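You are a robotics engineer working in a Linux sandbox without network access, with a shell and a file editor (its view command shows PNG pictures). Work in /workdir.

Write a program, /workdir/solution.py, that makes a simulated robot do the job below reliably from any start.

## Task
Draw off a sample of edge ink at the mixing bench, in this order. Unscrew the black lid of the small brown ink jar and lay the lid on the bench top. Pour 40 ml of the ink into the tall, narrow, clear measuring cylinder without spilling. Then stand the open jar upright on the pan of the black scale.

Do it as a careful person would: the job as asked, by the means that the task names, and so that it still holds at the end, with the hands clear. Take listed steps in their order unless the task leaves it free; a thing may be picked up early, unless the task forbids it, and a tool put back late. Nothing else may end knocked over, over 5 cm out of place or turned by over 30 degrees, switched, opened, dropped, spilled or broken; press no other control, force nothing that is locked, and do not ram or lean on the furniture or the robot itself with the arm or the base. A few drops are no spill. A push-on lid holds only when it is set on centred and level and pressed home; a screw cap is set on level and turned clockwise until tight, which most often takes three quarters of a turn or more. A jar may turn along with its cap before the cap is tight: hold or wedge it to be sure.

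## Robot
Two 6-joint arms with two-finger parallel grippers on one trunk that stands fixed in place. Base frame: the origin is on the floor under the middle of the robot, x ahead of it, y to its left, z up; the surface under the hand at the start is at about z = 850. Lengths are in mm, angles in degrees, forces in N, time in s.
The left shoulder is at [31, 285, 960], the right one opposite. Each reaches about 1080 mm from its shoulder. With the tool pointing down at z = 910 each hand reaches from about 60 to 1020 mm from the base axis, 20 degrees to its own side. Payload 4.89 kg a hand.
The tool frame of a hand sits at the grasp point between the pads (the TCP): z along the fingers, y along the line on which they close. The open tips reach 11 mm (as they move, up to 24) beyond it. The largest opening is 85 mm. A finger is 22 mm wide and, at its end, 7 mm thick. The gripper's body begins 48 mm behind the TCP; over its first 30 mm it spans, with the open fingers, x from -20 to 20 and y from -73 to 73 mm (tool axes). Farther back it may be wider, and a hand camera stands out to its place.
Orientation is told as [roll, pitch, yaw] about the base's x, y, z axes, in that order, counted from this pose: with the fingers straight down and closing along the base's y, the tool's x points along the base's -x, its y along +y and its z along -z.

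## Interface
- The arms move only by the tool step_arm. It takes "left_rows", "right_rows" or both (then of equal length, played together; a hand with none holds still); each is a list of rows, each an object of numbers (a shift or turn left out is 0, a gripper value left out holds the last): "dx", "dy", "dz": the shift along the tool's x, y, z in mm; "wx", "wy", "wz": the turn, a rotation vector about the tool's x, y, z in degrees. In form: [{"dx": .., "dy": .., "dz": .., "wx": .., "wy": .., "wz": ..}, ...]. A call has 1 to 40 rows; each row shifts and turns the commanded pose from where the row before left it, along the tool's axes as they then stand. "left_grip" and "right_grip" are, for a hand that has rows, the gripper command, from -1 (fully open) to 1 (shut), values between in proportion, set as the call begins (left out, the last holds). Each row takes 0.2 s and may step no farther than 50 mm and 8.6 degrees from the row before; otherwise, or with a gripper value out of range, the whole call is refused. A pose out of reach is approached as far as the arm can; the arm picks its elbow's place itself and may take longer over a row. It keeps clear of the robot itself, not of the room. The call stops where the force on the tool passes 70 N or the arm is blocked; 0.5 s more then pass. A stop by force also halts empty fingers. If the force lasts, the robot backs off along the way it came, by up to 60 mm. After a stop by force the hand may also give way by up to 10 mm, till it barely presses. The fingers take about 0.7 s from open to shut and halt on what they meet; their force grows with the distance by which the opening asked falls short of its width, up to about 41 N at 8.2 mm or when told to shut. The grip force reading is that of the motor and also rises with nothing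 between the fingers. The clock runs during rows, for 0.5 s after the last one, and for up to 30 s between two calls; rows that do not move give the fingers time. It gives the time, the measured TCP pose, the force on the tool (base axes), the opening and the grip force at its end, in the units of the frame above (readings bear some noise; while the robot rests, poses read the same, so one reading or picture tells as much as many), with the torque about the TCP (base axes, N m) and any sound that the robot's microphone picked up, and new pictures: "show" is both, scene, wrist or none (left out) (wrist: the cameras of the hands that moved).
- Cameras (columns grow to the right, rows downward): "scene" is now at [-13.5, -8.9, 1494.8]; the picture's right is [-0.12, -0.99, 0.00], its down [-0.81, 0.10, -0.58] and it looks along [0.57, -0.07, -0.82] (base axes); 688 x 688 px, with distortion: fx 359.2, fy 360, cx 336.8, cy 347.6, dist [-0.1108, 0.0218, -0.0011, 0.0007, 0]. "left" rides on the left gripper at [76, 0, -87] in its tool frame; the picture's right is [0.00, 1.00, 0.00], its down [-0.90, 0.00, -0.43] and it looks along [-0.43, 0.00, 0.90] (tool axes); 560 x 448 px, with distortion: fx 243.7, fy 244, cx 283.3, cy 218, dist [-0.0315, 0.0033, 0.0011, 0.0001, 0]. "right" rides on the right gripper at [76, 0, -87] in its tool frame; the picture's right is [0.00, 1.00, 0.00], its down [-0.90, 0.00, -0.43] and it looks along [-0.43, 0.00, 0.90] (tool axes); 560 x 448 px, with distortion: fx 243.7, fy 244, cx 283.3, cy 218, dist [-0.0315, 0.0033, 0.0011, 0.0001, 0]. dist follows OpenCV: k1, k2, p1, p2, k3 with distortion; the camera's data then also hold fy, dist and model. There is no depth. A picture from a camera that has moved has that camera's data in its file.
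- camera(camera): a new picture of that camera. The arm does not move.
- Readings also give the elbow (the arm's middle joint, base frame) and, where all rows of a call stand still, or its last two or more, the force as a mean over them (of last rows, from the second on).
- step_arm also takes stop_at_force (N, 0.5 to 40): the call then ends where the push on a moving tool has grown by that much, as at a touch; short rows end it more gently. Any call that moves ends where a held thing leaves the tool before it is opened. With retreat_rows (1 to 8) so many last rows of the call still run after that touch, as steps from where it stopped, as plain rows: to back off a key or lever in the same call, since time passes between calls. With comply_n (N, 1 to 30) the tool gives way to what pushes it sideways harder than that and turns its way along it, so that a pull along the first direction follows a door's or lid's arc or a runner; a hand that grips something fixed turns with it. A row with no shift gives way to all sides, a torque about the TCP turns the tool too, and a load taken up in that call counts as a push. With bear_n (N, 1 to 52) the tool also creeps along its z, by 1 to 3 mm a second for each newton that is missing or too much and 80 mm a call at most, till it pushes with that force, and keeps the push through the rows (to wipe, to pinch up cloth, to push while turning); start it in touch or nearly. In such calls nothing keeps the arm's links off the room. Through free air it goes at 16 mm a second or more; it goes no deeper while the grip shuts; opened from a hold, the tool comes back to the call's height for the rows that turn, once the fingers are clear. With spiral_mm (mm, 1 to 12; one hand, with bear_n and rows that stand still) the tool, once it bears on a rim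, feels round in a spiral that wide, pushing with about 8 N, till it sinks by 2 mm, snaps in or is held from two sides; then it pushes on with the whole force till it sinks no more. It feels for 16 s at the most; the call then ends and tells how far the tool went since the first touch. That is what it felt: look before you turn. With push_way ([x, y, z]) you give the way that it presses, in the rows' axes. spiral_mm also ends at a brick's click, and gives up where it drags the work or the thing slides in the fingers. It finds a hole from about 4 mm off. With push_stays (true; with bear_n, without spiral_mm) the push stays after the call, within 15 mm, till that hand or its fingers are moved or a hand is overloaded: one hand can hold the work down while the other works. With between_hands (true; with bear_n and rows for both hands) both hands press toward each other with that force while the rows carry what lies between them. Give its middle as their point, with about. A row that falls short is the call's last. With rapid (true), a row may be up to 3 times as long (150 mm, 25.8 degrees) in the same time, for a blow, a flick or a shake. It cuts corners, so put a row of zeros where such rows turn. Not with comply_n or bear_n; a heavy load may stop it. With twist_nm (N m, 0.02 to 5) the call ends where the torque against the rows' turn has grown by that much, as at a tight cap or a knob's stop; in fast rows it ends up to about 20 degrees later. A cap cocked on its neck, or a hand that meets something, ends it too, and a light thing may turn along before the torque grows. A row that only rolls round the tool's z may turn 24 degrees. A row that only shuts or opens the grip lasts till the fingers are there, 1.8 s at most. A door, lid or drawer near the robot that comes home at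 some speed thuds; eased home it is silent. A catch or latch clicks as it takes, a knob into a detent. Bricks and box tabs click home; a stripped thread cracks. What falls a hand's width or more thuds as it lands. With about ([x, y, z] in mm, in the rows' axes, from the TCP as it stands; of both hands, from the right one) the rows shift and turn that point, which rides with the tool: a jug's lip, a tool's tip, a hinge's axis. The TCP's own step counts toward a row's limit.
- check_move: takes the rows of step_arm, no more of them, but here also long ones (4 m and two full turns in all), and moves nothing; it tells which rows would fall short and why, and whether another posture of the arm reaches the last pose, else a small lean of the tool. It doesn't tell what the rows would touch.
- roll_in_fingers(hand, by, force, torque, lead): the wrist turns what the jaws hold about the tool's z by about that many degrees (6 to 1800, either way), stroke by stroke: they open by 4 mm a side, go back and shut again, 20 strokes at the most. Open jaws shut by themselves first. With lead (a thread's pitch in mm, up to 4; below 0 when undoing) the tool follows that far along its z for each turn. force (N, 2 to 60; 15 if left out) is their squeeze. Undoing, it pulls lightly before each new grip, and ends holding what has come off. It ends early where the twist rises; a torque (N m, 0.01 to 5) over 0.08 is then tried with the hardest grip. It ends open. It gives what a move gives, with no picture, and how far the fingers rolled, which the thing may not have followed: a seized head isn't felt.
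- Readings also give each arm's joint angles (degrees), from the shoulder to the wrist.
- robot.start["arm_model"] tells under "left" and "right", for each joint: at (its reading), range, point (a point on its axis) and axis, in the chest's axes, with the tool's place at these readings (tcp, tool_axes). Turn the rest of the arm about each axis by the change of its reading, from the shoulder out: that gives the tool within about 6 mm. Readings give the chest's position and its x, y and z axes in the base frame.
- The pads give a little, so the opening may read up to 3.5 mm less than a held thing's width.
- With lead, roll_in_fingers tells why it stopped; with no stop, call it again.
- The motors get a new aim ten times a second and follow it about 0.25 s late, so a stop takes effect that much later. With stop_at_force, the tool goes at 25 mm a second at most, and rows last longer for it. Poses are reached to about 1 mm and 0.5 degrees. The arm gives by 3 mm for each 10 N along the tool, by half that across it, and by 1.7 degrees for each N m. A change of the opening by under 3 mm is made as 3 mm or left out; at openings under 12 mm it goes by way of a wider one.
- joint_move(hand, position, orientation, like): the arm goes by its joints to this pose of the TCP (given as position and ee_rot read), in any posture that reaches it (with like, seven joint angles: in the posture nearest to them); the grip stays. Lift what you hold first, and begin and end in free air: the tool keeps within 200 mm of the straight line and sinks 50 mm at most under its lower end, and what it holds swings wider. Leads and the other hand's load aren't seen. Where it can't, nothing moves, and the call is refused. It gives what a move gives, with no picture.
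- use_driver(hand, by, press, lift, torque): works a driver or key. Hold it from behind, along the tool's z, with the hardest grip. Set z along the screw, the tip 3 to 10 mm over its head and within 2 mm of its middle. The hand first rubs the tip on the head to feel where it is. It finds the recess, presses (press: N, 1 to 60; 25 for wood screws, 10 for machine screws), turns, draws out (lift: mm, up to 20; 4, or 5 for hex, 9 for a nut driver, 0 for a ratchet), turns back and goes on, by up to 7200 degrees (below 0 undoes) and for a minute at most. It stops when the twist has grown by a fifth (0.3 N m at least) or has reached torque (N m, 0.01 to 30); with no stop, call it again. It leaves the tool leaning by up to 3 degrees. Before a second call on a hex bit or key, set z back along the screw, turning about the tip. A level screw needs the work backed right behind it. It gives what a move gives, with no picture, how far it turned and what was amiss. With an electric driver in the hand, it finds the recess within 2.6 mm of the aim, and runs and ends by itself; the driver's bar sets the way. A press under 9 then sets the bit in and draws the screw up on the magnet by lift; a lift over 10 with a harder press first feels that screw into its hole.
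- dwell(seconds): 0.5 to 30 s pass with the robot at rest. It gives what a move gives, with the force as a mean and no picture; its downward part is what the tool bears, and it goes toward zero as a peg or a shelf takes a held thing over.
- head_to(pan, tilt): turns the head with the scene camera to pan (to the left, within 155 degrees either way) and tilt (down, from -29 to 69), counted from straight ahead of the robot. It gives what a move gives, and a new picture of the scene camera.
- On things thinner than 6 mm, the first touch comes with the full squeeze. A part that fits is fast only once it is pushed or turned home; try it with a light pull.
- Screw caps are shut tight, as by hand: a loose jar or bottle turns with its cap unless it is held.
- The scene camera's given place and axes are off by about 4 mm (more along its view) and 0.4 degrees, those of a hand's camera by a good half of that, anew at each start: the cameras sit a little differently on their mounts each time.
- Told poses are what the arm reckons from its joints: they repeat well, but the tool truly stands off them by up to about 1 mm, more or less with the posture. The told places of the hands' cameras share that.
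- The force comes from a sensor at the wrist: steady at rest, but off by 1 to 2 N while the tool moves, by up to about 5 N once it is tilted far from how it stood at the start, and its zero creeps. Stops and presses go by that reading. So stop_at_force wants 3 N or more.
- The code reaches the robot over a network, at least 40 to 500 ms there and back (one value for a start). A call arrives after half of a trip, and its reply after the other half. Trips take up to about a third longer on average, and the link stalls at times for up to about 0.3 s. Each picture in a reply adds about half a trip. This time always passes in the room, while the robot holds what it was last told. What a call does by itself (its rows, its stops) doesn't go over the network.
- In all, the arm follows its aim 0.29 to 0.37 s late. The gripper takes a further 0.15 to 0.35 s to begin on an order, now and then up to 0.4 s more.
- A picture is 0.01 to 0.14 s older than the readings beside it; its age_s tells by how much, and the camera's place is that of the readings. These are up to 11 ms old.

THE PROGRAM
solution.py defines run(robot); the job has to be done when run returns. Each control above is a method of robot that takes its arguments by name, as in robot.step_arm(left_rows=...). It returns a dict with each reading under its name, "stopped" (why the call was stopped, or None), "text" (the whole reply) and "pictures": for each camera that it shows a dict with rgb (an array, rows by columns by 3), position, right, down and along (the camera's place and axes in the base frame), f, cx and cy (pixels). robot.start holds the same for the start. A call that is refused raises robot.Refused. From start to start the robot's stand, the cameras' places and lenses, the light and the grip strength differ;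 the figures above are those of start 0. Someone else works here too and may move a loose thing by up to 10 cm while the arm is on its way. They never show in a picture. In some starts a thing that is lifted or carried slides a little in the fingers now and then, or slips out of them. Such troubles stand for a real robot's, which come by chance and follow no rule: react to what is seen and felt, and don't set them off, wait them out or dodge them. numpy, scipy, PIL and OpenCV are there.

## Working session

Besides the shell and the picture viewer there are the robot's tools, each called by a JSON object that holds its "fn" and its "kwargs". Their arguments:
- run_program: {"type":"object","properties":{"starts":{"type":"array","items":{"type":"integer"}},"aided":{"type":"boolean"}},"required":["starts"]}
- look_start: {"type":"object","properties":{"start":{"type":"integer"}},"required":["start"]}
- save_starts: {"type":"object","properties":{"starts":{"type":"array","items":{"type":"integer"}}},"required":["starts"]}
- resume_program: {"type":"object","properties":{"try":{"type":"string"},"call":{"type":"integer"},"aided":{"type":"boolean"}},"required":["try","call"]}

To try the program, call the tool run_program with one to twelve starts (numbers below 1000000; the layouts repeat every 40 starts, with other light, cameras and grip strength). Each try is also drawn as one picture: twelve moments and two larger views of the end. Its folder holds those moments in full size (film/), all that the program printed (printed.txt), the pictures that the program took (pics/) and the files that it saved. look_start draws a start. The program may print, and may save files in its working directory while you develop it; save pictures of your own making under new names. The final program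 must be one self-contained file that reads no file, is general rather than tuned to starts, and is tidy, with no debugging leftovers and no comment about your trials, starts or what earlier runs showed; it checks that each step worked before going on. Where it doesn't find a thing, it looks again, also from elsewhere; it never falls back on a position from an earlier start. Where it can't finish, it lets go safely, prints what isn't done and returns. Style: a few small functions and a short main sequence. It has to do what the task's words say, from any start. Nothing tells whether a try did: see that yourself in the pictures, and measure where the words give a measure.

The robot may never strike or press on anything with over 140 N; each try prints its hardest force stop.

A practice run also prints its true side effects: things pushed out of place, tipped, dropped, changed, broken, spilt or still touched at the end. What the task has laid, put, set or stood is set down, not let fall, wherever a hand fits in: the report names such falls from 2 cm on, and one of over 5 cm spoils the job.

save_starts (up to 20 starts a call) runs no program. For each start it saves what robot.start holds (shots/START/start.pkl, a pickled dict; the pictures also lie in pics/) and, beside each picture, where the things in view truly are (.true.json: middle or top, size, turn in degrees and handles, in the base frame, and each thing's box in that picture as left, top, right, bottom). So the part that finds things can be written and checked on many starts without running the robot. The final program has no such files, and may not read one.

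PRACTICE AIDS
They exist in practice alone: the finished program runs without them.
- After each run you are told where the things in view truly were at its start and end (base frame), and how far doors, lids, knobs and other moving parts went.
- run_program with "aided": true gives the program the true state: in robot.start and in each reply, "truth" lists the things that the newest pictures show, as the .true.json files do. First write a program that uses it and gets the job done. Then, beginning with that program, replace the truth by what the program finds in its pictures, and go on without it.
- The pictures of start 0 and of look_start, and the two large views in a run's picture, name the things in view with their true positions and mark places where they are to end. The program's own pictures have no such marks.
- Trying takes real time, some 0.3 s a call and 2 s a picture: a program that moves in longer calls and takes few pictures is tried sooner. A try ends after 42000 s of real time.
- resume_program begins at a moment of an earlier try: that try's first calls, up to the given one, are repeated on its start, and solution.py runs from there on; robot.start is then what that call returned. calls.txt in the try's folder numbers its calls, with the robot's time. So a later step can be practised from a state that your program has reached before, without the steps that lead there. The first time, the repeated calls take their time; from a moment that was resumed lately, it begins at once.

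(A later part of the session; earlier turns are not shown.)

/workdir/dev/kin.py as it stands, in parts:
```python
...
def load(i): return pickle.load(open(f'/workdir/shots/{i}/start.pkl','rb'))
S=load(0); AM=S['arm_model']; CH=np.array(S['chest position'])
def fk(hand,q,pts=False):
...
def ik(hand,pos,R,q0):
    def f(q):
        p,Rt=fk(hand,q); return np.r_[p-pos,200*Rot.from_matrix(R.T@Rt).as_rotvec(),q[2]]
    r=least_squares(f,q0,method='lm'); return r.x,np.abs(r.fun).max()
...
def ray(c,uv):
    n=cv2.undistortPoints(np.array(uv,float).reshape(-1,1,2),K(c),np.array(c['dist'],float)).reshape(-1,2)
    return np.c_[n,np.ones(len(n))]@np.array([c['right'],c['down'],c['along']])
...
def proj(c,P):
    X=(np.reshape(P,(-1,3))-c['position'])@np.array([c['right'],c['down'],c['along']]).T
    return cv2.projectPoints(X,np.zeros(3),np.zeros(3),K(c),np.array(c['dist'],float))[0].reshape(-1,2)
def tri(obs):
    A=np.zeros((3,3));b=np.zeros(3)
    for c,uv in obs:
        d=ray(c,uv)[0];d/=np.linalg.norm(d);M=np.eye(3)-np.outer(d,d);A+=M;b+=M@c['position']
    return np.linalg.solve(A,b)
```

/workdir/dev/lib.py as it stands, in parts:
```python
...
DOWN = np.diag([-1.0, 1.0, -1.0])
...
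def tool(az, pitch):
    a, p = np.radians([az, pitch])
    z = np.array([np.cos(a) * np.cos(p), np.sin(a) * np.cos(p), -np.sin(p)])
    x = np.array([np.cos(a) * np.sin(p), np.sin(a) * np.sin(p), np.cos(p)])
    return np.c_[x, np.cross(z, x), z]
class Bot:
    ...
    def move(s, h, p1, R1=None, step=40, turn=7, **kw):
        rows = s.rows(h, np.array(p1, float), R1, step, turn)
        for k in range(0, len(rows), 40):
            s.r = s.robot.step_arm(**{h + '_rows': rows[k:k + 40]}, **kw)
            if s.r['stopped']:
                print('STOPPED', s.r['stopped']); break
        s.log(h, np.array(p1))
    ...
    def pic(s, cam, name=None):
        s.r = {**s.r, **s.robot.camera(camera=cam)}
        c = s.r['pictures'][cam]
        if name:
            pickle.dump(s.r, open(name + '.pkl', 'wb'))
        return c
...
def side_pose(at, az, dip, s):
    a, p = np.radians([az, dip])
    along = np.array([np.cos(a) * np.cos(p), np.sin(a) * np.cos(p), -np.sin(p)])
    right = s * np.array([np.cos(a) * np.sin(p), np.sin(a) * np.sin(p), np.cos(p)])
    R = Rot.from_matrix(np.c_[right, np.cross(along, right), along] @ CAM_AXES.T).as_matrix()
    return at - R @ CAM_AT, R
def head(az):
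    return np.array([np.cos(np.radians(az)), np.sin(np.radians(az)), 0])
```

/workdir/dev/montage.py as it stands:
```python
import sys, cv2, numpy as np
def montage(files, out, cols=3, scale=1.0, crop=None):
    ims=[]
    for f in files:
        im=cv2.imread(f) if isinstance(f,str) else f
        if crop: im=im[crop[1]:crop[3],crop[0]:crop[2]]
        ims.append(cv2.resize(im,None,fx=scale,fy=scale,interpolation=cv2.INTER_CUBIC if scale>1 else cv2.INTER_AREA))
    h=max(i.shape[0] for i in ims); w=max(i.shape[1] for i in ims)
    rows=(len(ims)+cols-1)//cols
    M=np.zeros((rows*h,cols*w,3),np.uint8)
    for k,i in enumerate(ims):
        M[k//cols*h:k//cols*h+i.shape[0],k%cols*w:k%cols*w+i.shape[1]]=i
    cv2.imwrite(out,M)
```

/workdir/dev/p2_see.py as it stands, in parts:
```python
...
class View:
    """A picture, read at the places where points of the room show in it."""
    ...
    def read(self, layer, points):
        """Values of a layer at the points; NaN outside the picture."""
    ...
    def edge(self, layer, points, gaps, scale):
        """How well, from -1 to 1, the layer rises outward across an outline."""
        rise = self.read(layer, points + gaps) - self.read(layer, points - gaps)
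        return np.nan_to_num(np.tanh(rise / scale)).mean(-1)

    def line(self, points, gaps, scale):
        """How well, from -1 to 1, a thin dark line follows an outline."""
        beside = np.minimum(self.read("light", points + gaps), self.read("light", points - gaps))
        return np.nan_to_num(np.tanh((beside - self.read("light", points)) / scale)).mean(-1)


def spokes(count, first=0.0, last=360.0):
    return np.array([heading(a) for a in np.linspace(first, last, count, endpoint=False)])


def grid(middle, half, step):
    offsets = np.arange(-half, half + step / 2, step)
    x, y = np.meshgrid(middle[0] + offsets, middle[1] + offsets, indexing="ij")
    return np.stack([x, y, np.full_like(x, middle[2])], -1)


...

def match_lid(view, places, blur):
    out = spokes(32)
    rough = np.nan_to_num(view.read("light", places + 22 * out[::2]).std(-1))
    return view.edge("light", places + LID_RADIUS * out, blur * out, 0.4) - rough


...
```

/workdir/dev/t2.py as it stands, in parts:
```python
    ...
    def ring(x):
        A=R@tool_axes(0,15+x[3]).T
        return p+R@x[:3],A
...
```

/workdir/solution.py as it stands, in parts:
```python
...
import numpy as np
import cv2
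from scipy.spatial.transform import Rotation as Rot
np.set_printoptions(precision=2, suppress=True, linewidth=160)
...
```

```bash
cd /workdir && python3 -c "
import sys,glob,pickle; sys.path.insert(0,'dev')
from montage import *
d='runs/007_start0/'
def im(n,c,d=d): return pickle.load(open(d+n+'.pkl','rb'))['pictures'][c]['rgb'][:,:,::-1]
z=lambda a,s: cv2.resize(np.ascontiguousarray(a),None,fx=s,fy=s,interpolation=cv2.INTER_CUBIC)
A=[im('h40','scene')[:560,60:620], z(im('l35','left','runs/005_start0/')[:260,:260],2.15), z(np.rot90(im('g2','right')[160:280,120:400]),2), z(im('k0','left')[0:280,200:360],2)]
cv2.imwrite('dev/m.png',np.hstack([cv2.resize(a,(a.shape[1],560)) for a in A]))
"
```

```text
(no output)
```

View /workdir/dev/m.png

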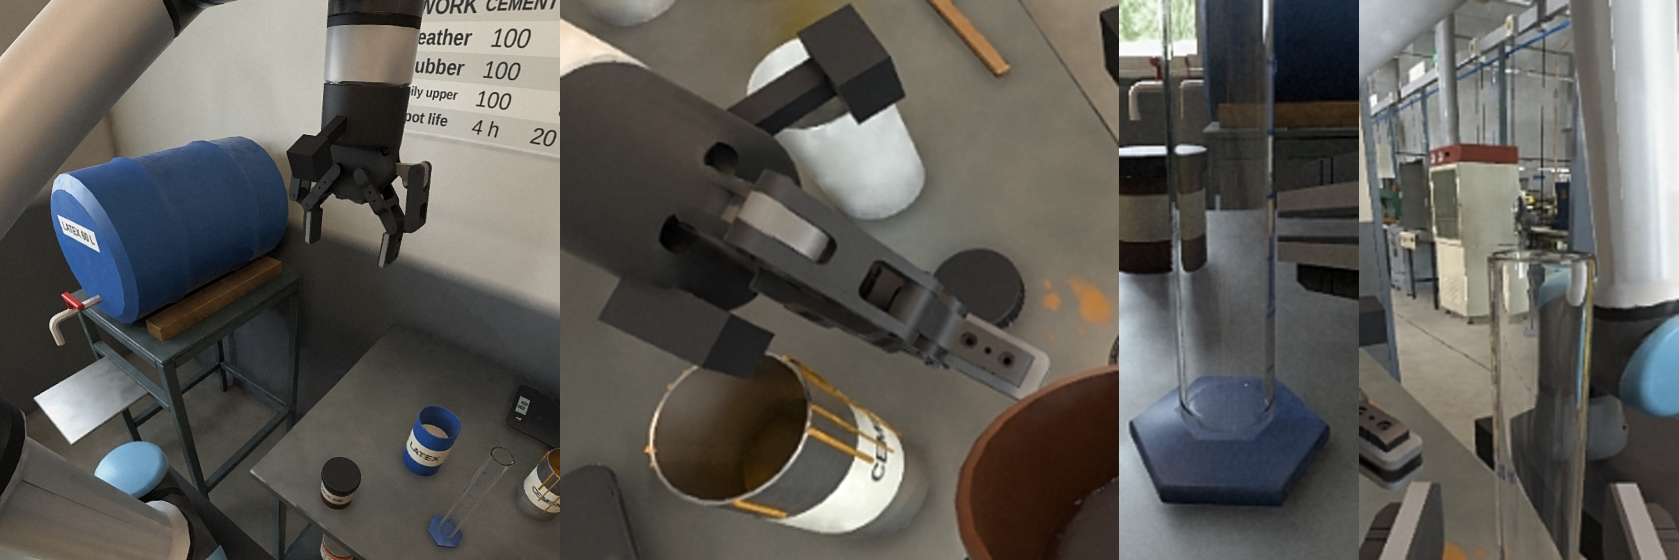

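```bash
cd /workdir && python3 - <<'E'
import sys; sys.path.insert(0,'dev')
from kin import *
from lib import *
np.set_printoptions(precision=0,suppress=True,linewidth=170)
L=lambda f: pickle.load(open(f+'.pkl','rb'))
def pose(r,h): return np.array(r[h+'_position']),Rot.from_euler('xyz',r[h+'_ee_rot'],degrees=True).as_matrix()@DOWN
r=L('runs/005_start0/l35'); c=r['pictures']['left']; p,R=pose(r,'right')
for uv in [(600-560,318),(705-560,366),(757-560,378),(773-560,335),(620-560,280)]:
    d=R.T@ray(c,np.array(uv)/2.15)[0]; o=R.T@(c['position']-p)
    print([o+d*(y-o[1])/d[1] for y in (-12,0,12)])
# drum: plane intersections
h=L('runs/007_start0/h40')['pictures']['scene']; s=S['pictures']
print('stand corner',tri([(h,(60+159,366)),(s['left'],(367,118))]), 'wood end',tri([(h,(60+150,320)),(s['left'],(520,168))]))
def path(hand,q,wp):
    for (p1,R1) in wp:
        p0,R0=fk(hand,q); w=Rot.from_matrix(R0.T@R1).as_rotvec()
        mx=0;m6=999
        for s in np.linspace(0,1,25):
            qn,e=ik(hand,p0+(np.array(p1)-p0)*s,R0@Rot.from_rotvec(w*s).as_matrix(),q); mx=max(mx,np.abs(qn-q).max()); q=qn; m6=min(m6,abs(q[5]))
        PP=fk(hand,q,True)[2]
        print(np.array(p1),q,round(e,1),'maxdq',round(mx),'min6',round(m6),'elb',PP[3],'w1',PP[4],'w2',PP[5],'wc',p1-242*R1[:,2])
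    return q
q0=np.array([54.7, 26.0, 0.0, 89.5, 115.5, 90.0, -5.7])
q0,_=ik('right',np.array([330,-200,1100]),DOWN,q0)
for az in (30,45,60):
    path('right',q0,[side_pose(np.array([380,-20,1030])-135*head(az),az,35,1)])
E
```

```text
[array([ -55.,  -12., -143.]), array([ -54.,    0., -134.]), array([ -52.,   12., -125.])]
[array([ -55.,  -12., -101.]), array([-54.,  -0., -94.]), array([-52.,  12., -87.])]
[array([-51., -12., -82.]), array([-50.,   0., -76.]), array([-48.,  12., -70.])]
[array([-32., -12., -84.]), array([-31.,   0., -78.]), array([-31.,  12., -72.])]
[array([ -38.,  -12., -143.]), array([ -38.,    0., -134.]), array([ -37.,   12., -125.])]
stand corner [ 193.  343. 1202.] wood end [ 329.  701. 1010.]
[358. -69. 966.] [ 10.   2.   0. 157. 206.  49.  75.] 0.0 maxdq 11 min6 49 elb [  72. -411. 1385.] w1 [ 210. -386. 1019.] w2 [ 187. -261. 1019.] wc [ 255. -249. 1091.]
[371. -73. 966.] [  3.  -3.   0. 153. 176.  35.  48.] 0.0 maxdq 9 min6 35 elb [  36. -414. 1384.] w1 [ 235. -404. 1047.] w2 [ 229. -278. 1047.] wc [ 318. -273. 1091.]
[385. -73. 966.] [  1.  -4.   0. 143. 140.  31.  18.] 0.0 maxdq 4 min6 31 elb [  29. -413. 1384.] w1 [ 288. -409. 1090.] w2 [ 286. -282. 1090.] wc [ 386. -281. 1091.]
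```

```bash
cd /workdir && cat > dev/plan.py <<'E'
import sys; sys.path.insert(0,'/workdir/dev')
from kin import *
from lib import *
np.set_printoptions(precision=0,suppress=True,linewidth=170)
L=lambda f: pickle.load(open(f+'.pkl','rb'))
def pose(r,h): return np.array(r[h+'_position']),Rot.from_euler('xyz',r[h+'_ee_rot'],degrees=True).as_matrix()@DOWN
def path(hand,q,wp,quiet=False):
    for (p1,R1) in wp:
        p1=np.array(p1,float)
        p0,R0=fk(hand,q); w=Rot.from_matrix(R0.T@R1).as_rotvec()
        mx=0;m6=999
        for s in np.linspace(0,1,25):
            qn,e=ik(hand,p0+(p1-p0)*s,R0@Rot.from_rotvec(w*s).as_matrix(),q); mx=max(mx,np.abs(qn-q).max()); q=qn; m6=min(m6,abs(q[5]))
        PP=fk(hand,q,True)[2]
        if not quiet: print(p1,q,round(e,1),'maxdq',round(mx),'min6',round(m6),'elb',PP[3],'w1',PP[4],'w2',PP[5],'wc',p1-242*R1[:,2])
    return q
E
python3 - <<'E'
import sys; sys.path.insert(0,'dev')
from plan import *
h=L('runs/007_start0/h40')['pictures']['scene']; s=S['pictures']
print('stand corner',tri([(h,(60+159,366)),(s['left'],(497,138))]), 'foot',tri([(h,(60+205,492)),(s['left'],(367,118))]))
print('far corner', tri([(h,(60+299,266)),(s['scene'],(55,232))]))
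q0=np.array([-15.1, 14.6, 0.0, 132.9, 78.4, 46.8, 14.8])
for jar in [(320,180),(320,280),(390,250),(420,180)]:
  for az in (-120,-110):
    R=tool(az,16); path('left',q0,[(np.array([*jar,885])-100*R[:,2],R)])
print('scale')
for sc in [(790,-168),(740,-118),(820,-260),(820,-70),(690,-60),(700,-220)]:
    d=np.array(sc)-[60,420]; az=np.degrees(np.arctan2(d[1],d[0])+np.arcsin(366/np.linalg.norm(d)))-90
    for dl in (0,6):
        q=path('left',q0,[((420,60,1150),tool(-120,16))],True)
        print(round(az+dl),end=' '); q=path('left',q,[((*sc,1100),tool(az+dl,16))],True); path('left',q,[((*sc,903),tool(az+dl,16))])
E
cat > dev/e5.py <<'E'
def run(robot):
    b = Bot(robot)
    cyl = np.array([380, -20, 1100.])
    b.move('right', [340, -230, 1250], tool(180, 90), right_grip=0.9)
    for k, (az, d, z, dip) in enumerate([(35, 135, 1090, 25), (35, 135, 1030, 25), (35, 135, 990, 30)]):
        ps, Rs = side_pose(np.array([*cyl[:2], z]) - d * head(az), az, dip, 1)
        ps = ps + 0
        if k == 0: b.move('right', [ps[0] - 20, ps[1] - 60, 1100], Rs)
        b.move('right', ps, Rs)
        b.pic('right', f'g{k}')
E
cat dev/lib.py dev/e5.py > solution.py
```

```text
stand corner [304. 717. 882.] foot [276. 568. 448.]
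far corner [1570. 1212.  492.]
[368. 263. 913.] [-24.  16.   0. 123.  68.  56.  11.] 0.0 maxdq 0 min6 47 elb [ 167.  461. 1369.] w1 [ 402.  567. 1074.] w2 [ 454.  451. 1073.] wc [484. 465. 979.]
[353. 270. 913.] [-31.  10.   0. 131.  71.  53.  12.] 0.0 maxdq 1 min6 47 elb [ 127.  452. 1378.] w1 [ 337.  580. 1073.] w2 [ 403.  471. 1073.] wc [432. 489. 979.]
[368. 363. 913.] [-36.  18.   0. 119.  65.  67.   7.] 0.0 maxdq 1 min6 47 elb [ 171.  493. 1364.] w1 [ 385.  650. 1075.] w2 [ 460.  547. 1075.] wc [484. 565. 979.]
[353. 370. 913.] [-44.  14.   0. 126.  67.  65.   8.] 0.0 maxdq 1 min6 47 elb [ 138.  485. 1373.] w1 [ 323.  660. 1074.] w2 [ 410.  568. 1074.] wc [432. 589. 979.]
[438. 333. 913.] [-28.  24.   0. 110.  63.  60.  10.] 0.0 maxdq 1 min6 47 elb [ 218.  498. 1347.] w1 [ 466.  631. 1074.] w2 [ 526.  520. 1074.] wc [554. 535. 979.]
[423. 340. 913.] [-34.  20.   0. 117.  66.  56.  11.] 0.0 maxdq 1 min6 47 elb [ 182.  495. 1360.] w1 [ 403.  645. 1074.] w2 [ 475.  540. 1073.] wc [502. 559. 979.]
[468. 263. 913.] [-20.  26.   0. 107.  64.  51.  13.] 0.0 maxdq 1 min6 47 elb [ 239.  477. 1341.] w1 [ 509.  573. 1073.] w2 [ 551.  453. 1073.] wc [584. 465. 979.]
[453. 270. 913.] [-25.  21.   0. 116.  69.  47.  16.] 0.0 maxdq 1 min6 47 elb [ 201.  477. 1357.] w1 [ 445.  589. 1072.] w2 [ 498.  473. 1072.] wc [532. 489. 979.]
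scale
-106 [ 790. -168.  903.] [ 16.  69.   0.  42. 111.  16.  90.] 0.0 maxdq 1 min6 16 elb [ 440.  305. 1111.] w1 [792. 205. 970.] w2 [757.  83. 970.] wc [854.  56. 970.]
-100 [ 790. -168.  903.] [ 16.  69.   0.  48. 137.  17. 111.] 0.0 maxdq 1 min6 17 elb [ 439.  305. 1114.] w1 [774. 209. 935.] w2 [740.  87. 935.] wc [830.  61. 970.]
-103 [ 740. -118.  903.] [ 13.  58.   0.  66. 123.  16.  90.] 0.0 maxdq 1 min6 16 elb [ 408.  330. 1187.] w1 [726. 255. 970.] w2 [697. 131. 970.] wc [794. 108. 970.]
-97 [ 740. -118.  903.] [ 13.  59.   0.  70. 149.  17. 111.] 0.0 maxdq 1 min6 17 elb [ 411.  329. 1181.] w1 [708. 258. 935.] w2 [679. 135. 935.] wc [770. 113. 970.]
-111 [ 820. -260.  903.] [ 21.  91.   0.   0. 105.  17. 103.] 16.7 maxdq 1 min6 16 elb [456. 265. 953.] w1 [823. 127. 947.] w2 [778.   8. 947.] wc [903. -43. 970.]
-105 [ 820. -260.  903.] [ 21.  92.   0.   0. 116.  18. 115.] 10.3 maxdq 2 min6 18 elb [455. 263. 945.] w1 [821. 125. 932.] w2 [776.   6. 932.] wc [879. -35. 970.]
-99 [820. -70. 903.] [  9.  63.   0.  54. 117.  16.  90.] 0.0 maxdq 1 min6 16 elb [ 434.  354. 1151.] w1 [777. 301. 970.] w2 [757. 175. 970.] wc [856. 160. 970.]
-93 [820. -70. 903.] [  9.  64.   0.  60. 143.  17. 111.] 0.0 maxdq 1 min6 17 elb [ 435.  354. 1149.] w1 [759. 302. 935.] w2 [739. 177. 935.] wc [832. 162. 970.]
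-100 [690. -60. 903.] [ 10.  49.   0.  85. 134.  16.  90.] 0.0 maxdq 1 min6 16 elb [ 373.  359. 1241.] w1 [652. 311. 970.] w2 [631. 186. 970.] wc [730. 169. 970.]
-94 [690. -60. 903.] [ 10.  50.   0.  89. 159.  17. 111.] 0.0 maxdq 1 min6 17 elb [ 381.  357. 1231.] w1 [635. 313. 935.] w2 [613. 188. 935.] wc [705. 172. 970.]
-111 [ 700. -220.  903.] [ 21.  63.   0.  54. 117.  16.  90.] 0.0 maxdq 1 min6 16 elb [ 412.  277. 1151.] w1 [736. 151. 970.] w2 [691.  33. 970.] wc [784.  -3. 970.]
-105 [ 700. -220.  903.] [ 21.  64.   0.  59. 143.  17. 111.] 0.0 maxdq 1 min6 17 elb [ 413.  276. 1148.] w1 [719. 157. 935.] w2 [673.  38. 935.] wc [761.   5. 970.]
```

{"fn": "run_program", "kwargs": {"starts": [0]}}

```text
start 0: the program ran to its end; ended at 13 s after 8 calls; force stops 0; side effects: none; picture: runs/008_start0/film.png
truly, at the start (base frame, mm): edge ink jar middle [320.0, 180.0, 887.0], turned -90.0 degrees; measuring cylinder middle [380.0, -20.0, 975.0], turned 90.0 degrees; mixing scale pan top [790.0, -168.0, 868.0], turned 180.0 degrees; edge ink jar lid middle [320.0, 180.0, 921.0], turned -90.0 degrees
truly, at the end (base frame, mm): edge ink jar middle [320.0, 180.0, 887.0], turned -90.0 degrees; measuring cylinder middle [380.0, -20.0, 975.0], turned 90.0 degrees; mixing scale pan top [790.0, -168.0, 868.0], turned 180.0 degrees; latex beaker middle [500.0, 80.0, 915.0], turned -90.0 degrees; cement can middle [550.0, -150.0, 915.0], turned -90.0 degrees; edge ink jar lid middle [320.0, 180.0, 921.0], turned -90.0 degrees; mixing cup middle [450.0, -400.0, 895.0], turned -90.0 degrees; mixing scale tare button middle [735.0, -64.0, 869.0], slid to -0.0 (shut 0.0, open 2.0); mixing scale middle [790.0, -150.0, 859.0], turned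 180.0 degrees
truly, parts that move: mixing scale tare button slides from 0 (shut) to 2 (open) mm: -0 at the start, -0 to -0 on the way, -0 at the end
1.9 right aim [ 340 -230 1250] pos [340.2, -229.5, 1250.0] [0.2, 0.2, 0.0] F [0.1, -0.6, 0.1] T [0.1, 0.02, 0.01] w 4.8 0.1 q [10.7, -21.6, 0.0, 91.1, 69.4, 89.7, 10.7]
5.3 right aim [ 349.82 -124.99 1100.  ] pos [349.8, -125.9, 1099.2] [67.2, 10.1, -31.7] F [-3.7, -3.7, 2.6] T [-0.03, -0.05, -0.2] w 4.8 0.0 q [-12.5, -43.8, 0.0, 152.8, 141.0, 26.8, 45.8]
7.5 right aim [ 369.82  -64.99 1042.97] pos [369.1, -64.6, 1042.8] [67.1, 10.6, -31.5] F [-3.0, -4.1, 2.2] T [0.03, -0.05, -0.12] w 4.8 0.1 q [5.9, -7.6, 0.0, 153.8, 198.9, 39.1, 71.0]
9.7 right aim [369.82 -64.99 982.97] pos [370.3, -65.0, 984.1] [67.1, 10.6, -31.5] F [-3.1, -3.8, 2.4] T [-0.02, -0.04, -0.13] w 4.8 0.1 q [5.7, 9.9, 0.0, 156.9, 219.5, 39.0, 70.8]
11.9 right aim [366.15 -67.56 934.36] pos [366.7, -67.6, 933.7] [62.6, 12.2, -32.4] F [-3.3, -4.0, 2.8] T [-0.01, -0.06, -0.14] w 4.8 0.1 q [6.3, 19.3, 0.0, 158.0, 224.1, 41.1, 68.5]
```

```bash
cd /workdir && python3 - <<'E'
import sys; sys.path.insert(0,'dev')
from plan import *
ims=[]
for n in ('g0','g1','g2'):
    c=L('runs/008_start0/'+n)['pictures']['right']
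    zs=np.arange(1110,845,-1/3.); th=np.radians(np.arange(-130,210,1.3))
    P=np.stack([380+14.5*np.cos(th)[None]+0*zs[:,None],-20+14.5*np.sin(th)[None]+0*zs[:,None],zs[:,None]+0*th[None]],-1)
    uv=proj(c,P.reshape(-1,3)).reshape(len(zs),len(th),2).astype(np.float32)
    im=cv2.remap(c['rgb'],uv[...,0],uv[...,1],cv2.INTER_CUBIC)[:,:,::-1]
    im=(np.clip(im/170.,0,1)**0.7*255).astype(np.uint8).copy()
    for z in range(850,1110,10):
        y=int((1110-z)*3); cv2.line(im,(0,y),(8,y),(0,255,255)); cv2.putText(im,str(z),(10,y+4),0,0.35,(0,255,255))
    ims.append(im)
c=L('runs/008_start0/g2')['pictures']['right']
ims.append(cv2.resize(np.ascontiguousarray(np.rot90(c['rgb'][160:280,130:528,::-1])),(240,ims[0].shape[0]),interpolation=cv2.INTER_CUBIC))
cv2.imwrite('dev/m.png',np.hstack(ims))
E
```

```text
(no output)
```

View /workdir/dev/m.png

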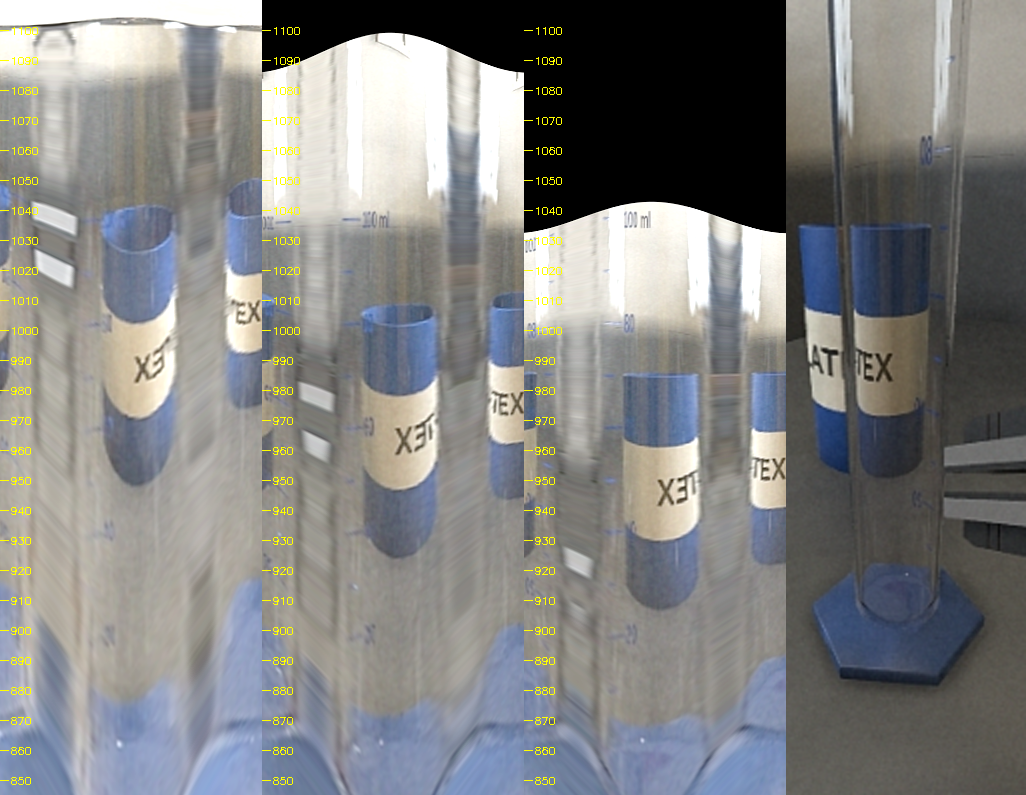

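```bash
cd /workdir
cat > dev/build.sh <<'E'
#!/bin/bash
cd /workdir; cat dev/p1_head.py dev/p2_see.py dev/p3_move.py dev/p4_steps.py dev/p5_pour.py dev/p6_main.py "$@" > solution.py; python3 -m py_compile solution.py && wc -l solution.py; rm -rf __pycache__; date
E
chmod +x dev/build.sh
cat > dev/p1_head.py <<'E'
"""Open the ink jar, pour 40 ml into the measuring cylinder, stand the jar on the scale.

The left hand holds the jar from the side. The right hand unscrews the lid and
otherwise serves as a camera. Millimetres and degrees, in the base frame.
"""
import cv2
import numpy as np
from scipy.ndimage import map_coordinates
from scipy.optimize import minimize
from scipy.spatial.transform import Rotation

# The bench and the sizes of the things on it.
BENCH = 850.0
WORK_MIDDLE, WORK_HALF = (560.0, 0.0), 420.0
JAR_RADIUS, JAR_BORE, JAR_HEIGHT = 32.0, 29.8, 75.0
LID_RADIUS, LID_HEIGHT, LID_TOP, THREAD_PITCH = 35.7, 14.0, BENCH + 78.0, 4.0
FOOT_RADIUS, FOOT_TOP, RIM_RADIUS, RIM_TOP = 30.5, BENCH + 6.0, 14.7, BENCH + 250.0
TUBE_BORE, TUBE_FLOOR, MM_PER_ML = 13.5, BENCH + 12.0, 1.74
SCALE_HALF, SCALE_TOP, PAN_SHIFT = (85.0, 110.0), BENCH + 18.0, 18.0

# How the left hand takes the jar, and a height at which a hand clears everything.
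GRIP_AZIMUTH, GRIP_DIP, GRIP_HEIGHT = -120.0, 16.0, 35.0
CLEAR = RIM_TOP + 55.0

UP = np.array([0.0, 0.0, 1.0])
FINGERS_DOWN = np.diag([-1.0, 1.0, -1.0])


class Failed(Exception):
    """A step could not be done."""


def heading(azimuth):
    return np.array([np.cos(np.radians(azimuth)), np.sin(np.radians(azimuth)), 0.0])


def at_height(point, z):
    return np.array([point[0], point[1], z], float)


def apart(a, b):
    return float(np.hypot(a[0] - b[0], a[1] - b[1]))


def tool_axes(azimuth, dip):
    """Fingers point along the azimuth, dipped below level, with the camera on top."""
    c, s = np.cos(np.radians(dip)), np.sin(np.radians(dip))
    x, z = s * heading(azimuth) + c * UP, c * heading(azimuth) - s * UP
    return np.column_stack([x, np.cross(z, x), z])

E
python3 - <<'E'
s=open('/workdir/dev/p2_see.py').read()
s=s[:s.index('def match_lid')]
s+='''def match_lid(view, places, blur, radius=LID_RADIUS):
    """An evenly dark disc."""
    out = spokes(32)
    mottled = np.nan_to_num(view.read("light", places + 22 * out[::2]).std(-1))
    return view.edge("light", places + radius * out, blur * out, 0.4) - mottled


def match_rim(view, places, blur, first=0.0, last=360.0):
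    """The cylinder's rim, a thin dark ring."""
    out = spokes(24, first, last)
    return view.line(places + RIM_RADIUS * out, (blur + 1) * out, 0.3)


def match_cylinder(view, places, blur):
    """A blue foot that is blue all over, with plain bench round it."""
    out = spokes(24)
    mottled = np.nan_to_num(view.read("light", places + 22 * out[::2]).std(-1))
    return view.edge("warm", places + FOOT_RADIUS * out, (blur + 2) * out, 0.5) - mottled / 2


def match_scale(view, places, blur, turn=0.0):
    """A dark rectangle."""
    points, gaps = [], []
    for side in range(4):
        out, along = heading(turn + 90 * side), heading(turn + 90 * side + 90)
        reach, length = SCALE_HALF[side % 2], SCALE_HALF[1 - side % 2]
        points += [reach * out + t * length * along for t in np.linspace(-0.8, 0.8, 8)]
        gaps += [(blur + 2) * out] * 8
    return view.edge("light", places + np.array(points), np.array(gaps), 0.3)


def locate_pan(views, near, half):
    """Middle of the pan, which lies away from the scale's bright display, and the score."""
    fits = [(*locate(partial(match_scale, turn=turn), views, near, half, 6.0), turn)
            for turn in range(-42, 43, 7)]
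    middle, score, turn = max(fits, key=lambda fit: fit[1])
    shift = heading(turn + 90)
    ends = [np.nanmean([view.read("light", grid(middle + side * 88 * shift, 12, 3)) for view in views])
            for side in (-1, 1)]
    return middle + PAN_SHIFT * shift * np.sign(ends[0] - ends[1]), score


def locate_free_spot(view, near, half):
    """The place on the bench that is farthest from any outline, and that distance."""
    step, margin = 2.0, 60
    places = grid(at_height(near, BENCH), half + step * margin, step)
    busy = np.zeros(places.shape[:2], bool)
    for layer in view.layers:
        flat = gaussian_filter(view.read(layer, places), 1.5)
        busy |= ~(np.hypot(*np.gradient(flat)) < 0.04)
    room = step * distance_transform_edt(~busy)[margin:-margin, margin:-margin]
    return places[margin:-margin, margin:-margin].reshape(-1, 3)[room.argmax()], room.max()


def locate_mouth(view, position, axes, guess):
    """Fit the open jar in the hand: its mouth's middle in tool axes, and the tool's dip to it."""
    def misfit(jar, blur):
        frame = axes @ tool_axes(0, jar[3]).T
        middle, out, far = position + axes @ jar[:3], spokes(48) @ frame.T, spokes(24, -90, 90) @ frame.T
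        return -(view.edge("light", middle + JAR_BORE * out, blur * out, 0.4)
                 + 0.7 * view.edge("warm", middle + JAR_RADIUS * far, -blur * far, 0.6))

    def polish(jar):
        for blur in (2.0, 1.0, 0.5):
            simplex = np.vstack([jar, jar + blur * np.eye(4)])
            fit = minimize(misfit, jar, (blur,), "Nelder-Mead",
                           options={"initial_simplex": simplex, "xatol": 0.05, "fatol": 2e-3})
            jar = fit.x
        return jar, -fit.fun

    jar, score = polish(np.array(guess, float))
    if score < 0.8:
        shifts = [np.array([x, 0, z, dip]) for x in range(-24, 13, 3) for z in range(-18, 19, 3)
                  for dip in range(-18, 19, 6)]
        other = polish(guess + min(shifts, key=lambda shift: misfit(guess + shift, 2.0)))
        jar, score = max((jar, score), other, key=lambda fit: fit[1])
    return jar, score

'''
open('/workdir/dev/p2_see.py','w').write(s)
s=open('/workdir/dev/p1_head.py').read()
s=s.replace('import cv2\n','from functools import partial\n\nimport cv2\n').replace('import map_coordinates','import distance_transform_edt, gaussian_filter, map_coordinates')
open('/workdir/dev/p1_head.py','w').write(s)
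E
cat > dev/p3_move.py <<'E'

# ---------------------------------------------------------------- moving

class Rig:
    """The robot, its latest readings, and moves told in the base frame."""

    def __init__(self, robot):
        self.robot, self.now, self.aims = robot, dict(robot.start), {}

    def pose(self, hand):
        turn = Rotation.from_euler("xyz", self.now[hand + "_ee_rot"], degrees=True)
        return np.array(self.now[hand + "_position"], float), turn.as_matrix() @ FINGERS_DOWN

    def force(self, hand):
        return np.array(self.now[hand + "_wrist_force"], float)

    def holds(self, hand, radius):
        return abs(self.now[hand + "_width"] - 2 * radius + 1) < 3.5

    def look(self, *cameras):
        return [View(self.robot.camera(camera=name)["pictures"][name]) for name in cameras]

    def step(self, hand, rows, **options):
        """Play rows in the tool's axes; tell whether they ran to their end."""
        rows = [dict(zip(("dx", "dy", "dz", "wx", "wy", "wz"), map(float, row))) for row in rows]
        self.now = self.robot.step_arm(**{hand + "_rows": rows}, **options)
        if self.now["stopped"] or any(any(row.values()) for row in rows):
            self.aims.pop(hand, None)
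        return not self.now["stopped"]

    def grip(self, hand, command):
        self.step(hand, [np.zeros(6)], **{hand + "_grip": command})

    def move(self, hand, goal, axes=None, speed=150.0, spin=25.0, **options):
        """Go straight to a pose, easing in and out; tell whether the hand got there."""
        start, start_axes = self.pose(hand)
        if hand in self.aims:
            start = (start + self.aims[hand][0]) / 2
            start_axes = Rotation.from_matrix([start_axes, self.aims[hand][1]]).mean().as_matrix()
        axes = start_axes if axes is None else axes
        shift, turn = goal - start, Rotation.from_matrix(start_axes.T @ axes).as_rotvec(degrees=True)
        count = max(1, int(np.ceil(5 * max(np.linalg.norm(shift) / speed, np.linalg.norm(turn) / spin))))
        share = np.linspace(0, 1, count + 1)
        if "stop_at_force" not in options:
            share = share ** 2 * (3 - 2 * share)
        rows = [part * np.r_[Rotation.from_rotvec(-done * turn, degrees=True).apply(start_axes.T @ shift), turn]
                for done, part in zip(share, np.diff(share))]
        if not all(self.step(hand, rows[k:k + 40], **options) for k in range(0, count, 40)):
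            return False
        self.aims[hand] = (np.array(goal, float), axes)
        return np.linalg.norm(self.pose(hand)[0] - goal) < 6

    def go(self, hand, goal, axes=None, **options):
        """A move through free air, which has to arrive."""
        if not self.move(hand, goal, axes, **options):
            raise Failed(f"the {hand} hand did not get through: {self.now['stopped'] or 'out of reach'}")

    def rise(self, hand, z, **options):
        self.go(hand, at_height(self.pose(hand)[0], z), **options)

    def set_down(self, hand, touch):
        """Lower what the hand holds until it is borne; touch is where the hand should then be."""
        self.go(hand, touch + 25 * UP, speed=80)
        self.move(hand, touch - 12 * UP, speed=10, stop_at_force=4)
        return bool(self.now["stopped"])

E
cat > dev/p4_steps.py <<'E'

# ---------------------------------------------------------------- finding

def hover(rig, target, azimuth=GRIP_AZIMUTH, z=CLEAR):
    """Bring the right hand, fingers down, over a place by a way that clears everything."""
    if rig.pose("right")[0][2] < CLEAR - 10:
        rig.rise("right", CLEAR)
    rig.go("right", at_height(target, z), tool_axes(azimuth, 90))


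def find(rig, name, match, near, half=130.0, views=None):
    """Locate a thing, from more places and over more of the bench if it doesn't show at once."""
    place, score = locate(match, views or rig.look("right"), near, half)
    for shift in ((0, 0, 0), (-60, -90, 0), (90, 60, 0)):
        if score > 0.45:
            break
        hover(rig, near + shift, 180.0, CLEAR + 120)
        place, score = locate(match, rig.look("right"), near, max(half, 250.0))
    if score <= 0.45:
        raise Failed(f"the {name} was not found")
    return place


# ---------------------------------------------------------------- jar and lid

def take_jar(rig, jar, match=match_lid):
    """Grip the jar's body with the left hand while the right camera watches from above."""
    axes = tool_axes(GRIP_AZIMUTH, GRIP_DIP)
    for _ in range(5):
        grasp = at_height(jar, BENCH + GRIP_HEIGHT)
        rig.go("left", at_height(grasp - 100 * axes[:, 2], BENCH + 170), axes)
        hover(rig, jar)
        for stand_off in (100, 55, 0, None):
            seen = find(rig, "jar", match, jar) if stand_off is not None else jar
            moved, jar = apart(seen, jar) > 12, seen
            if moved or stand_off is None:
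                break
            grasp = at_height(jar, BENCH + GRIP_HEIGHT)
            guard = {} if stand_off == 100 else {"speed": 25, "stop_at_force": 6}
            if not rig.move("left", grasp - stand_off * axes[:, 2], axes, **guard):
                moved = True
                break
        if not moved:
            rig.grip("left", 1)
            if rig.holds("left", JAR_RADIUS):
                across = axes[:, 1]
                return jar + across * (across @ (rig.pose("left")[0] - jar))
            rig.grip("left", -1)
        back_off(rig)
    raise Failed("the jar could not be gripped")


def back_off(rig):
    """Draw the open left hand back along its fingers, then up."""
    position, axes = rig.pose("left")
    rig.go("left", position - 70 * axes[:, 2], speed=80)
    rig.rise("left", max(BENCH + 170, position[2]))


def make_room(rig, jar, cylinder):
    """Shift the held jar if the turning hand would come near the cylinder."""
    if apart(jar, cylinder) > 150:
        return jar
    shift, position = -75 * heading(GRIP_AZIMUTH), rig.pose("left")[0]
    rig.rise("left", position[2] + 25, speed=50)
    if not rig.set_down("left", position + shift):
        raise Failed("the jar could not be set down clear of the cylinder")
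    return jar + shift


def unscrew(rig, lid):
    """Undo the lid stroke by stroke, until a light pull meets no resistance."""
    stroke = 80.0
    start_axes = tool_axes(GRIP_AZIMUTH - stroke / 2, 90)
    hover(rig, lid, GRIP_AZIMUTH - stroke / 2)
    rig.go("right", lid + 40 * UP)
    lid = lid + 3 * UP
    for _ in range(14):
        if not rig.move("right", lid, start_axes, speed=25, stop_at_force=10):
            raise Failed("the fingers could not be set round the lid")
        slack = rig.force("right")
        rig.grip("right", 1)
        if not rig.holds("right", LID_RADIUS):
            raise Failed("the lid could not be gripped")
        rise = THREAD_PITCH * stroke / 360
        rig.step("right", [np.array([0, 0, -rise, 0, 0, -stroke]) / 8] * 8)
        lid = lid + rise * UP + 0.2 * at_height(rig.force("right") - slack, 0)
        rig.step("right", [(0, 0, -1, 0, 0, 0)] * 3)
        if (slack - rig.force("right"))[2] < 2 and rig.move("right", lid + 20 * UP, speed=10, stop_at_force=5):
            return
        rig.grip("right", -1)
        rig.step("right", [(0, 0, 0, 0, 0, stroke / 4)] * 4)
    raise Failed("the lid did not come off")


def lay_lid(rig, spot):
    """Lay the held lid on the bench and check that it lies there."""
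    hover(rig, spot, -140.0)
    borne = rig.set_down("right", at_height(spot, BENCH + LID_HEIGHT + 3))
    if not (borne and rig.holds("right", LID_RADIUS) and rig.pose("right")[0][2] < BENCH + 35):
        raise Failed("the lid could not be laid on the bench")
    rig.grip("right", -1)
    rig.rise("right", CLEAR)
    find(rig, "laid lid", match_lid, at_height(spot, BENCH + LID_HEIGHT), 30.0)

E
cat > dev/p5_pour.py <<'E'

# ---------------------------------------------------------------- pouring

E
cat > dev/p6_main.py <<'E'
E
cat > dev/x1.py <<'E'
import pickle, time
np.set_printoptions(precision=1, suppress=True, linewidth=170)
class Spy:
    def __init__(s, robot): s.r = robot; s.start = robot.start; s.Refused = robot.Refused; s.n = 0
    def __getattr__(s, k):
        def call(**a):
            r = getattr(s.r, k)(**a); s.n += 1
            if k == 'camera': pickle.dump((s.last, r), open(f'c{s.n:03d}_{a["camera"]}.pkl', 'wb'))
            elif k in ('step_arm', 'dwell'):
                s.last = {q: v for q, v in r.items() if q != 'pictures'}
                if r.get('pictures'): pickle.dump((s.last, r), open(f'c{s.n:03d}_both.pkl', 'wb'))
                h = 'left' if 'left_rows' in a else 'right'
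                snd = [l for l in r['text'].split('\n') if 'sound' in l]
                print('#', s.n, r['time_s'], h[0], r[h + '_position'], r[h + '_ee_rot'], 'F', r[h + '_wrist_force'], 'w', r[h + '_width'], (r['stopped'] or '')[:110], snd or '')
            return r
        return call
    last = None
_locate = locate
def locate(match, views, middle, half, step=4.0):
    p, s = _locate(match, views, middle, half, step)
    if hasattr(match, '__name__'): print('  locate', match.__name__, p, round(s, 2))
    return p, s
E
cat > dev/x2.py <<'E'
def run(robot):
    rig = Rig(Spy(robot))
    views = [View(p) for p in robot.start["pictures"].values()]
    jar = find(rig, "jar", match_lid, at_height(WORK_MIDDLE, LID_TOP), WORK_HALF, views)
    cyl = find(rig, "cylinder", match_cylinder, at_height(WORK_MIDDLE, FOOT_TOP), WORK_HALF, views)
    for v in views: print('free', locate_free_spot(v, cyl + (20, -240, 0), 70))
    spot, room = locate_free_spot(View(robot.start['pictures']['right']), cyl + (20, -240, 0), 70)
    jar = take_jar(rig, jar)
    cyl = find(rig, "cylinder", match_cylinder, cyl, views=rig.look('right', 'scene'))
    jar = make_room(rig, jar, cyl)
    unscrew(rig, jar)
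    lay_lid(rig, spot)
    p, A = rig.pose('left')
    held, s = locate_mouth(rig.look('left')[0], p, A, np.r_[A.T @ (at_height(jar, BENCH + JAR_HEIGHT) - p), GRIP_DIP])
    print('held', held, s)
    hover(rig, cyl + (60, -60, 0), 180, CLEAR + 60)
    cyl = find(rig, "cylinder", match_cylinder, cyl)
    hover(rig, cyl + (200, -300, 0), 180, CLEAR + 100)
    rig.rise('left', 1100, speed=60)
    rig.go('left', at_height(cyl - 90 * heading(-120), 1100), speed=60)
    p, A = rig.pose('left')
    print('held', locate_mouth(rig.look('left')[0], p, A, held))
    hover(rig, cyl + (330, -260, 0), -120 - 90, CLEAR)
    pan, s = locate_pan(rig.look('right'), at_height(cyl + (400, -150, 0), SCALE_TOP), 150); print('pan', pan, s)
    rig.rise('left', 1170, speed=60)
    d = pan[:2] - (60, 420); az = np.degrees(np.arctan2(d[1], d[0]) + np.arcsin(366 / np.linalg.norm(d))) - 88
    hover(rig, pan + (-60, -170, 0), -120, CLEAR)
    rig.go('left', at_height(pan - 100 * heading(az), 1170), tool_axes(az, GRIP_DIP), speed=80)
    rig.go('left', at_height(pan, 990), speed=80)
    pan, s = locate_pan(rig.look('right'), pan, 130); print('pan', pan, s)
    p, A = rig.pose('left')
    print('held', locate_mouth(rig.look('left')[0], p, A, held))
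    print('borne', rig.set_down('left', at_height(pan, SCALE_TOP + GRIP_HEIGHT)))
    rig.grip('left', -1)
    back_off(rig)
    rig.go('left', at_height(pan - 170 * heading(az), 1020))
    rig.look('left', 'right')
E
dev/build.sh dev/x1.py dev/x2.py
```

```text
420 solution.py
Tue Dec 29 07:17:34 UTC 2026
```

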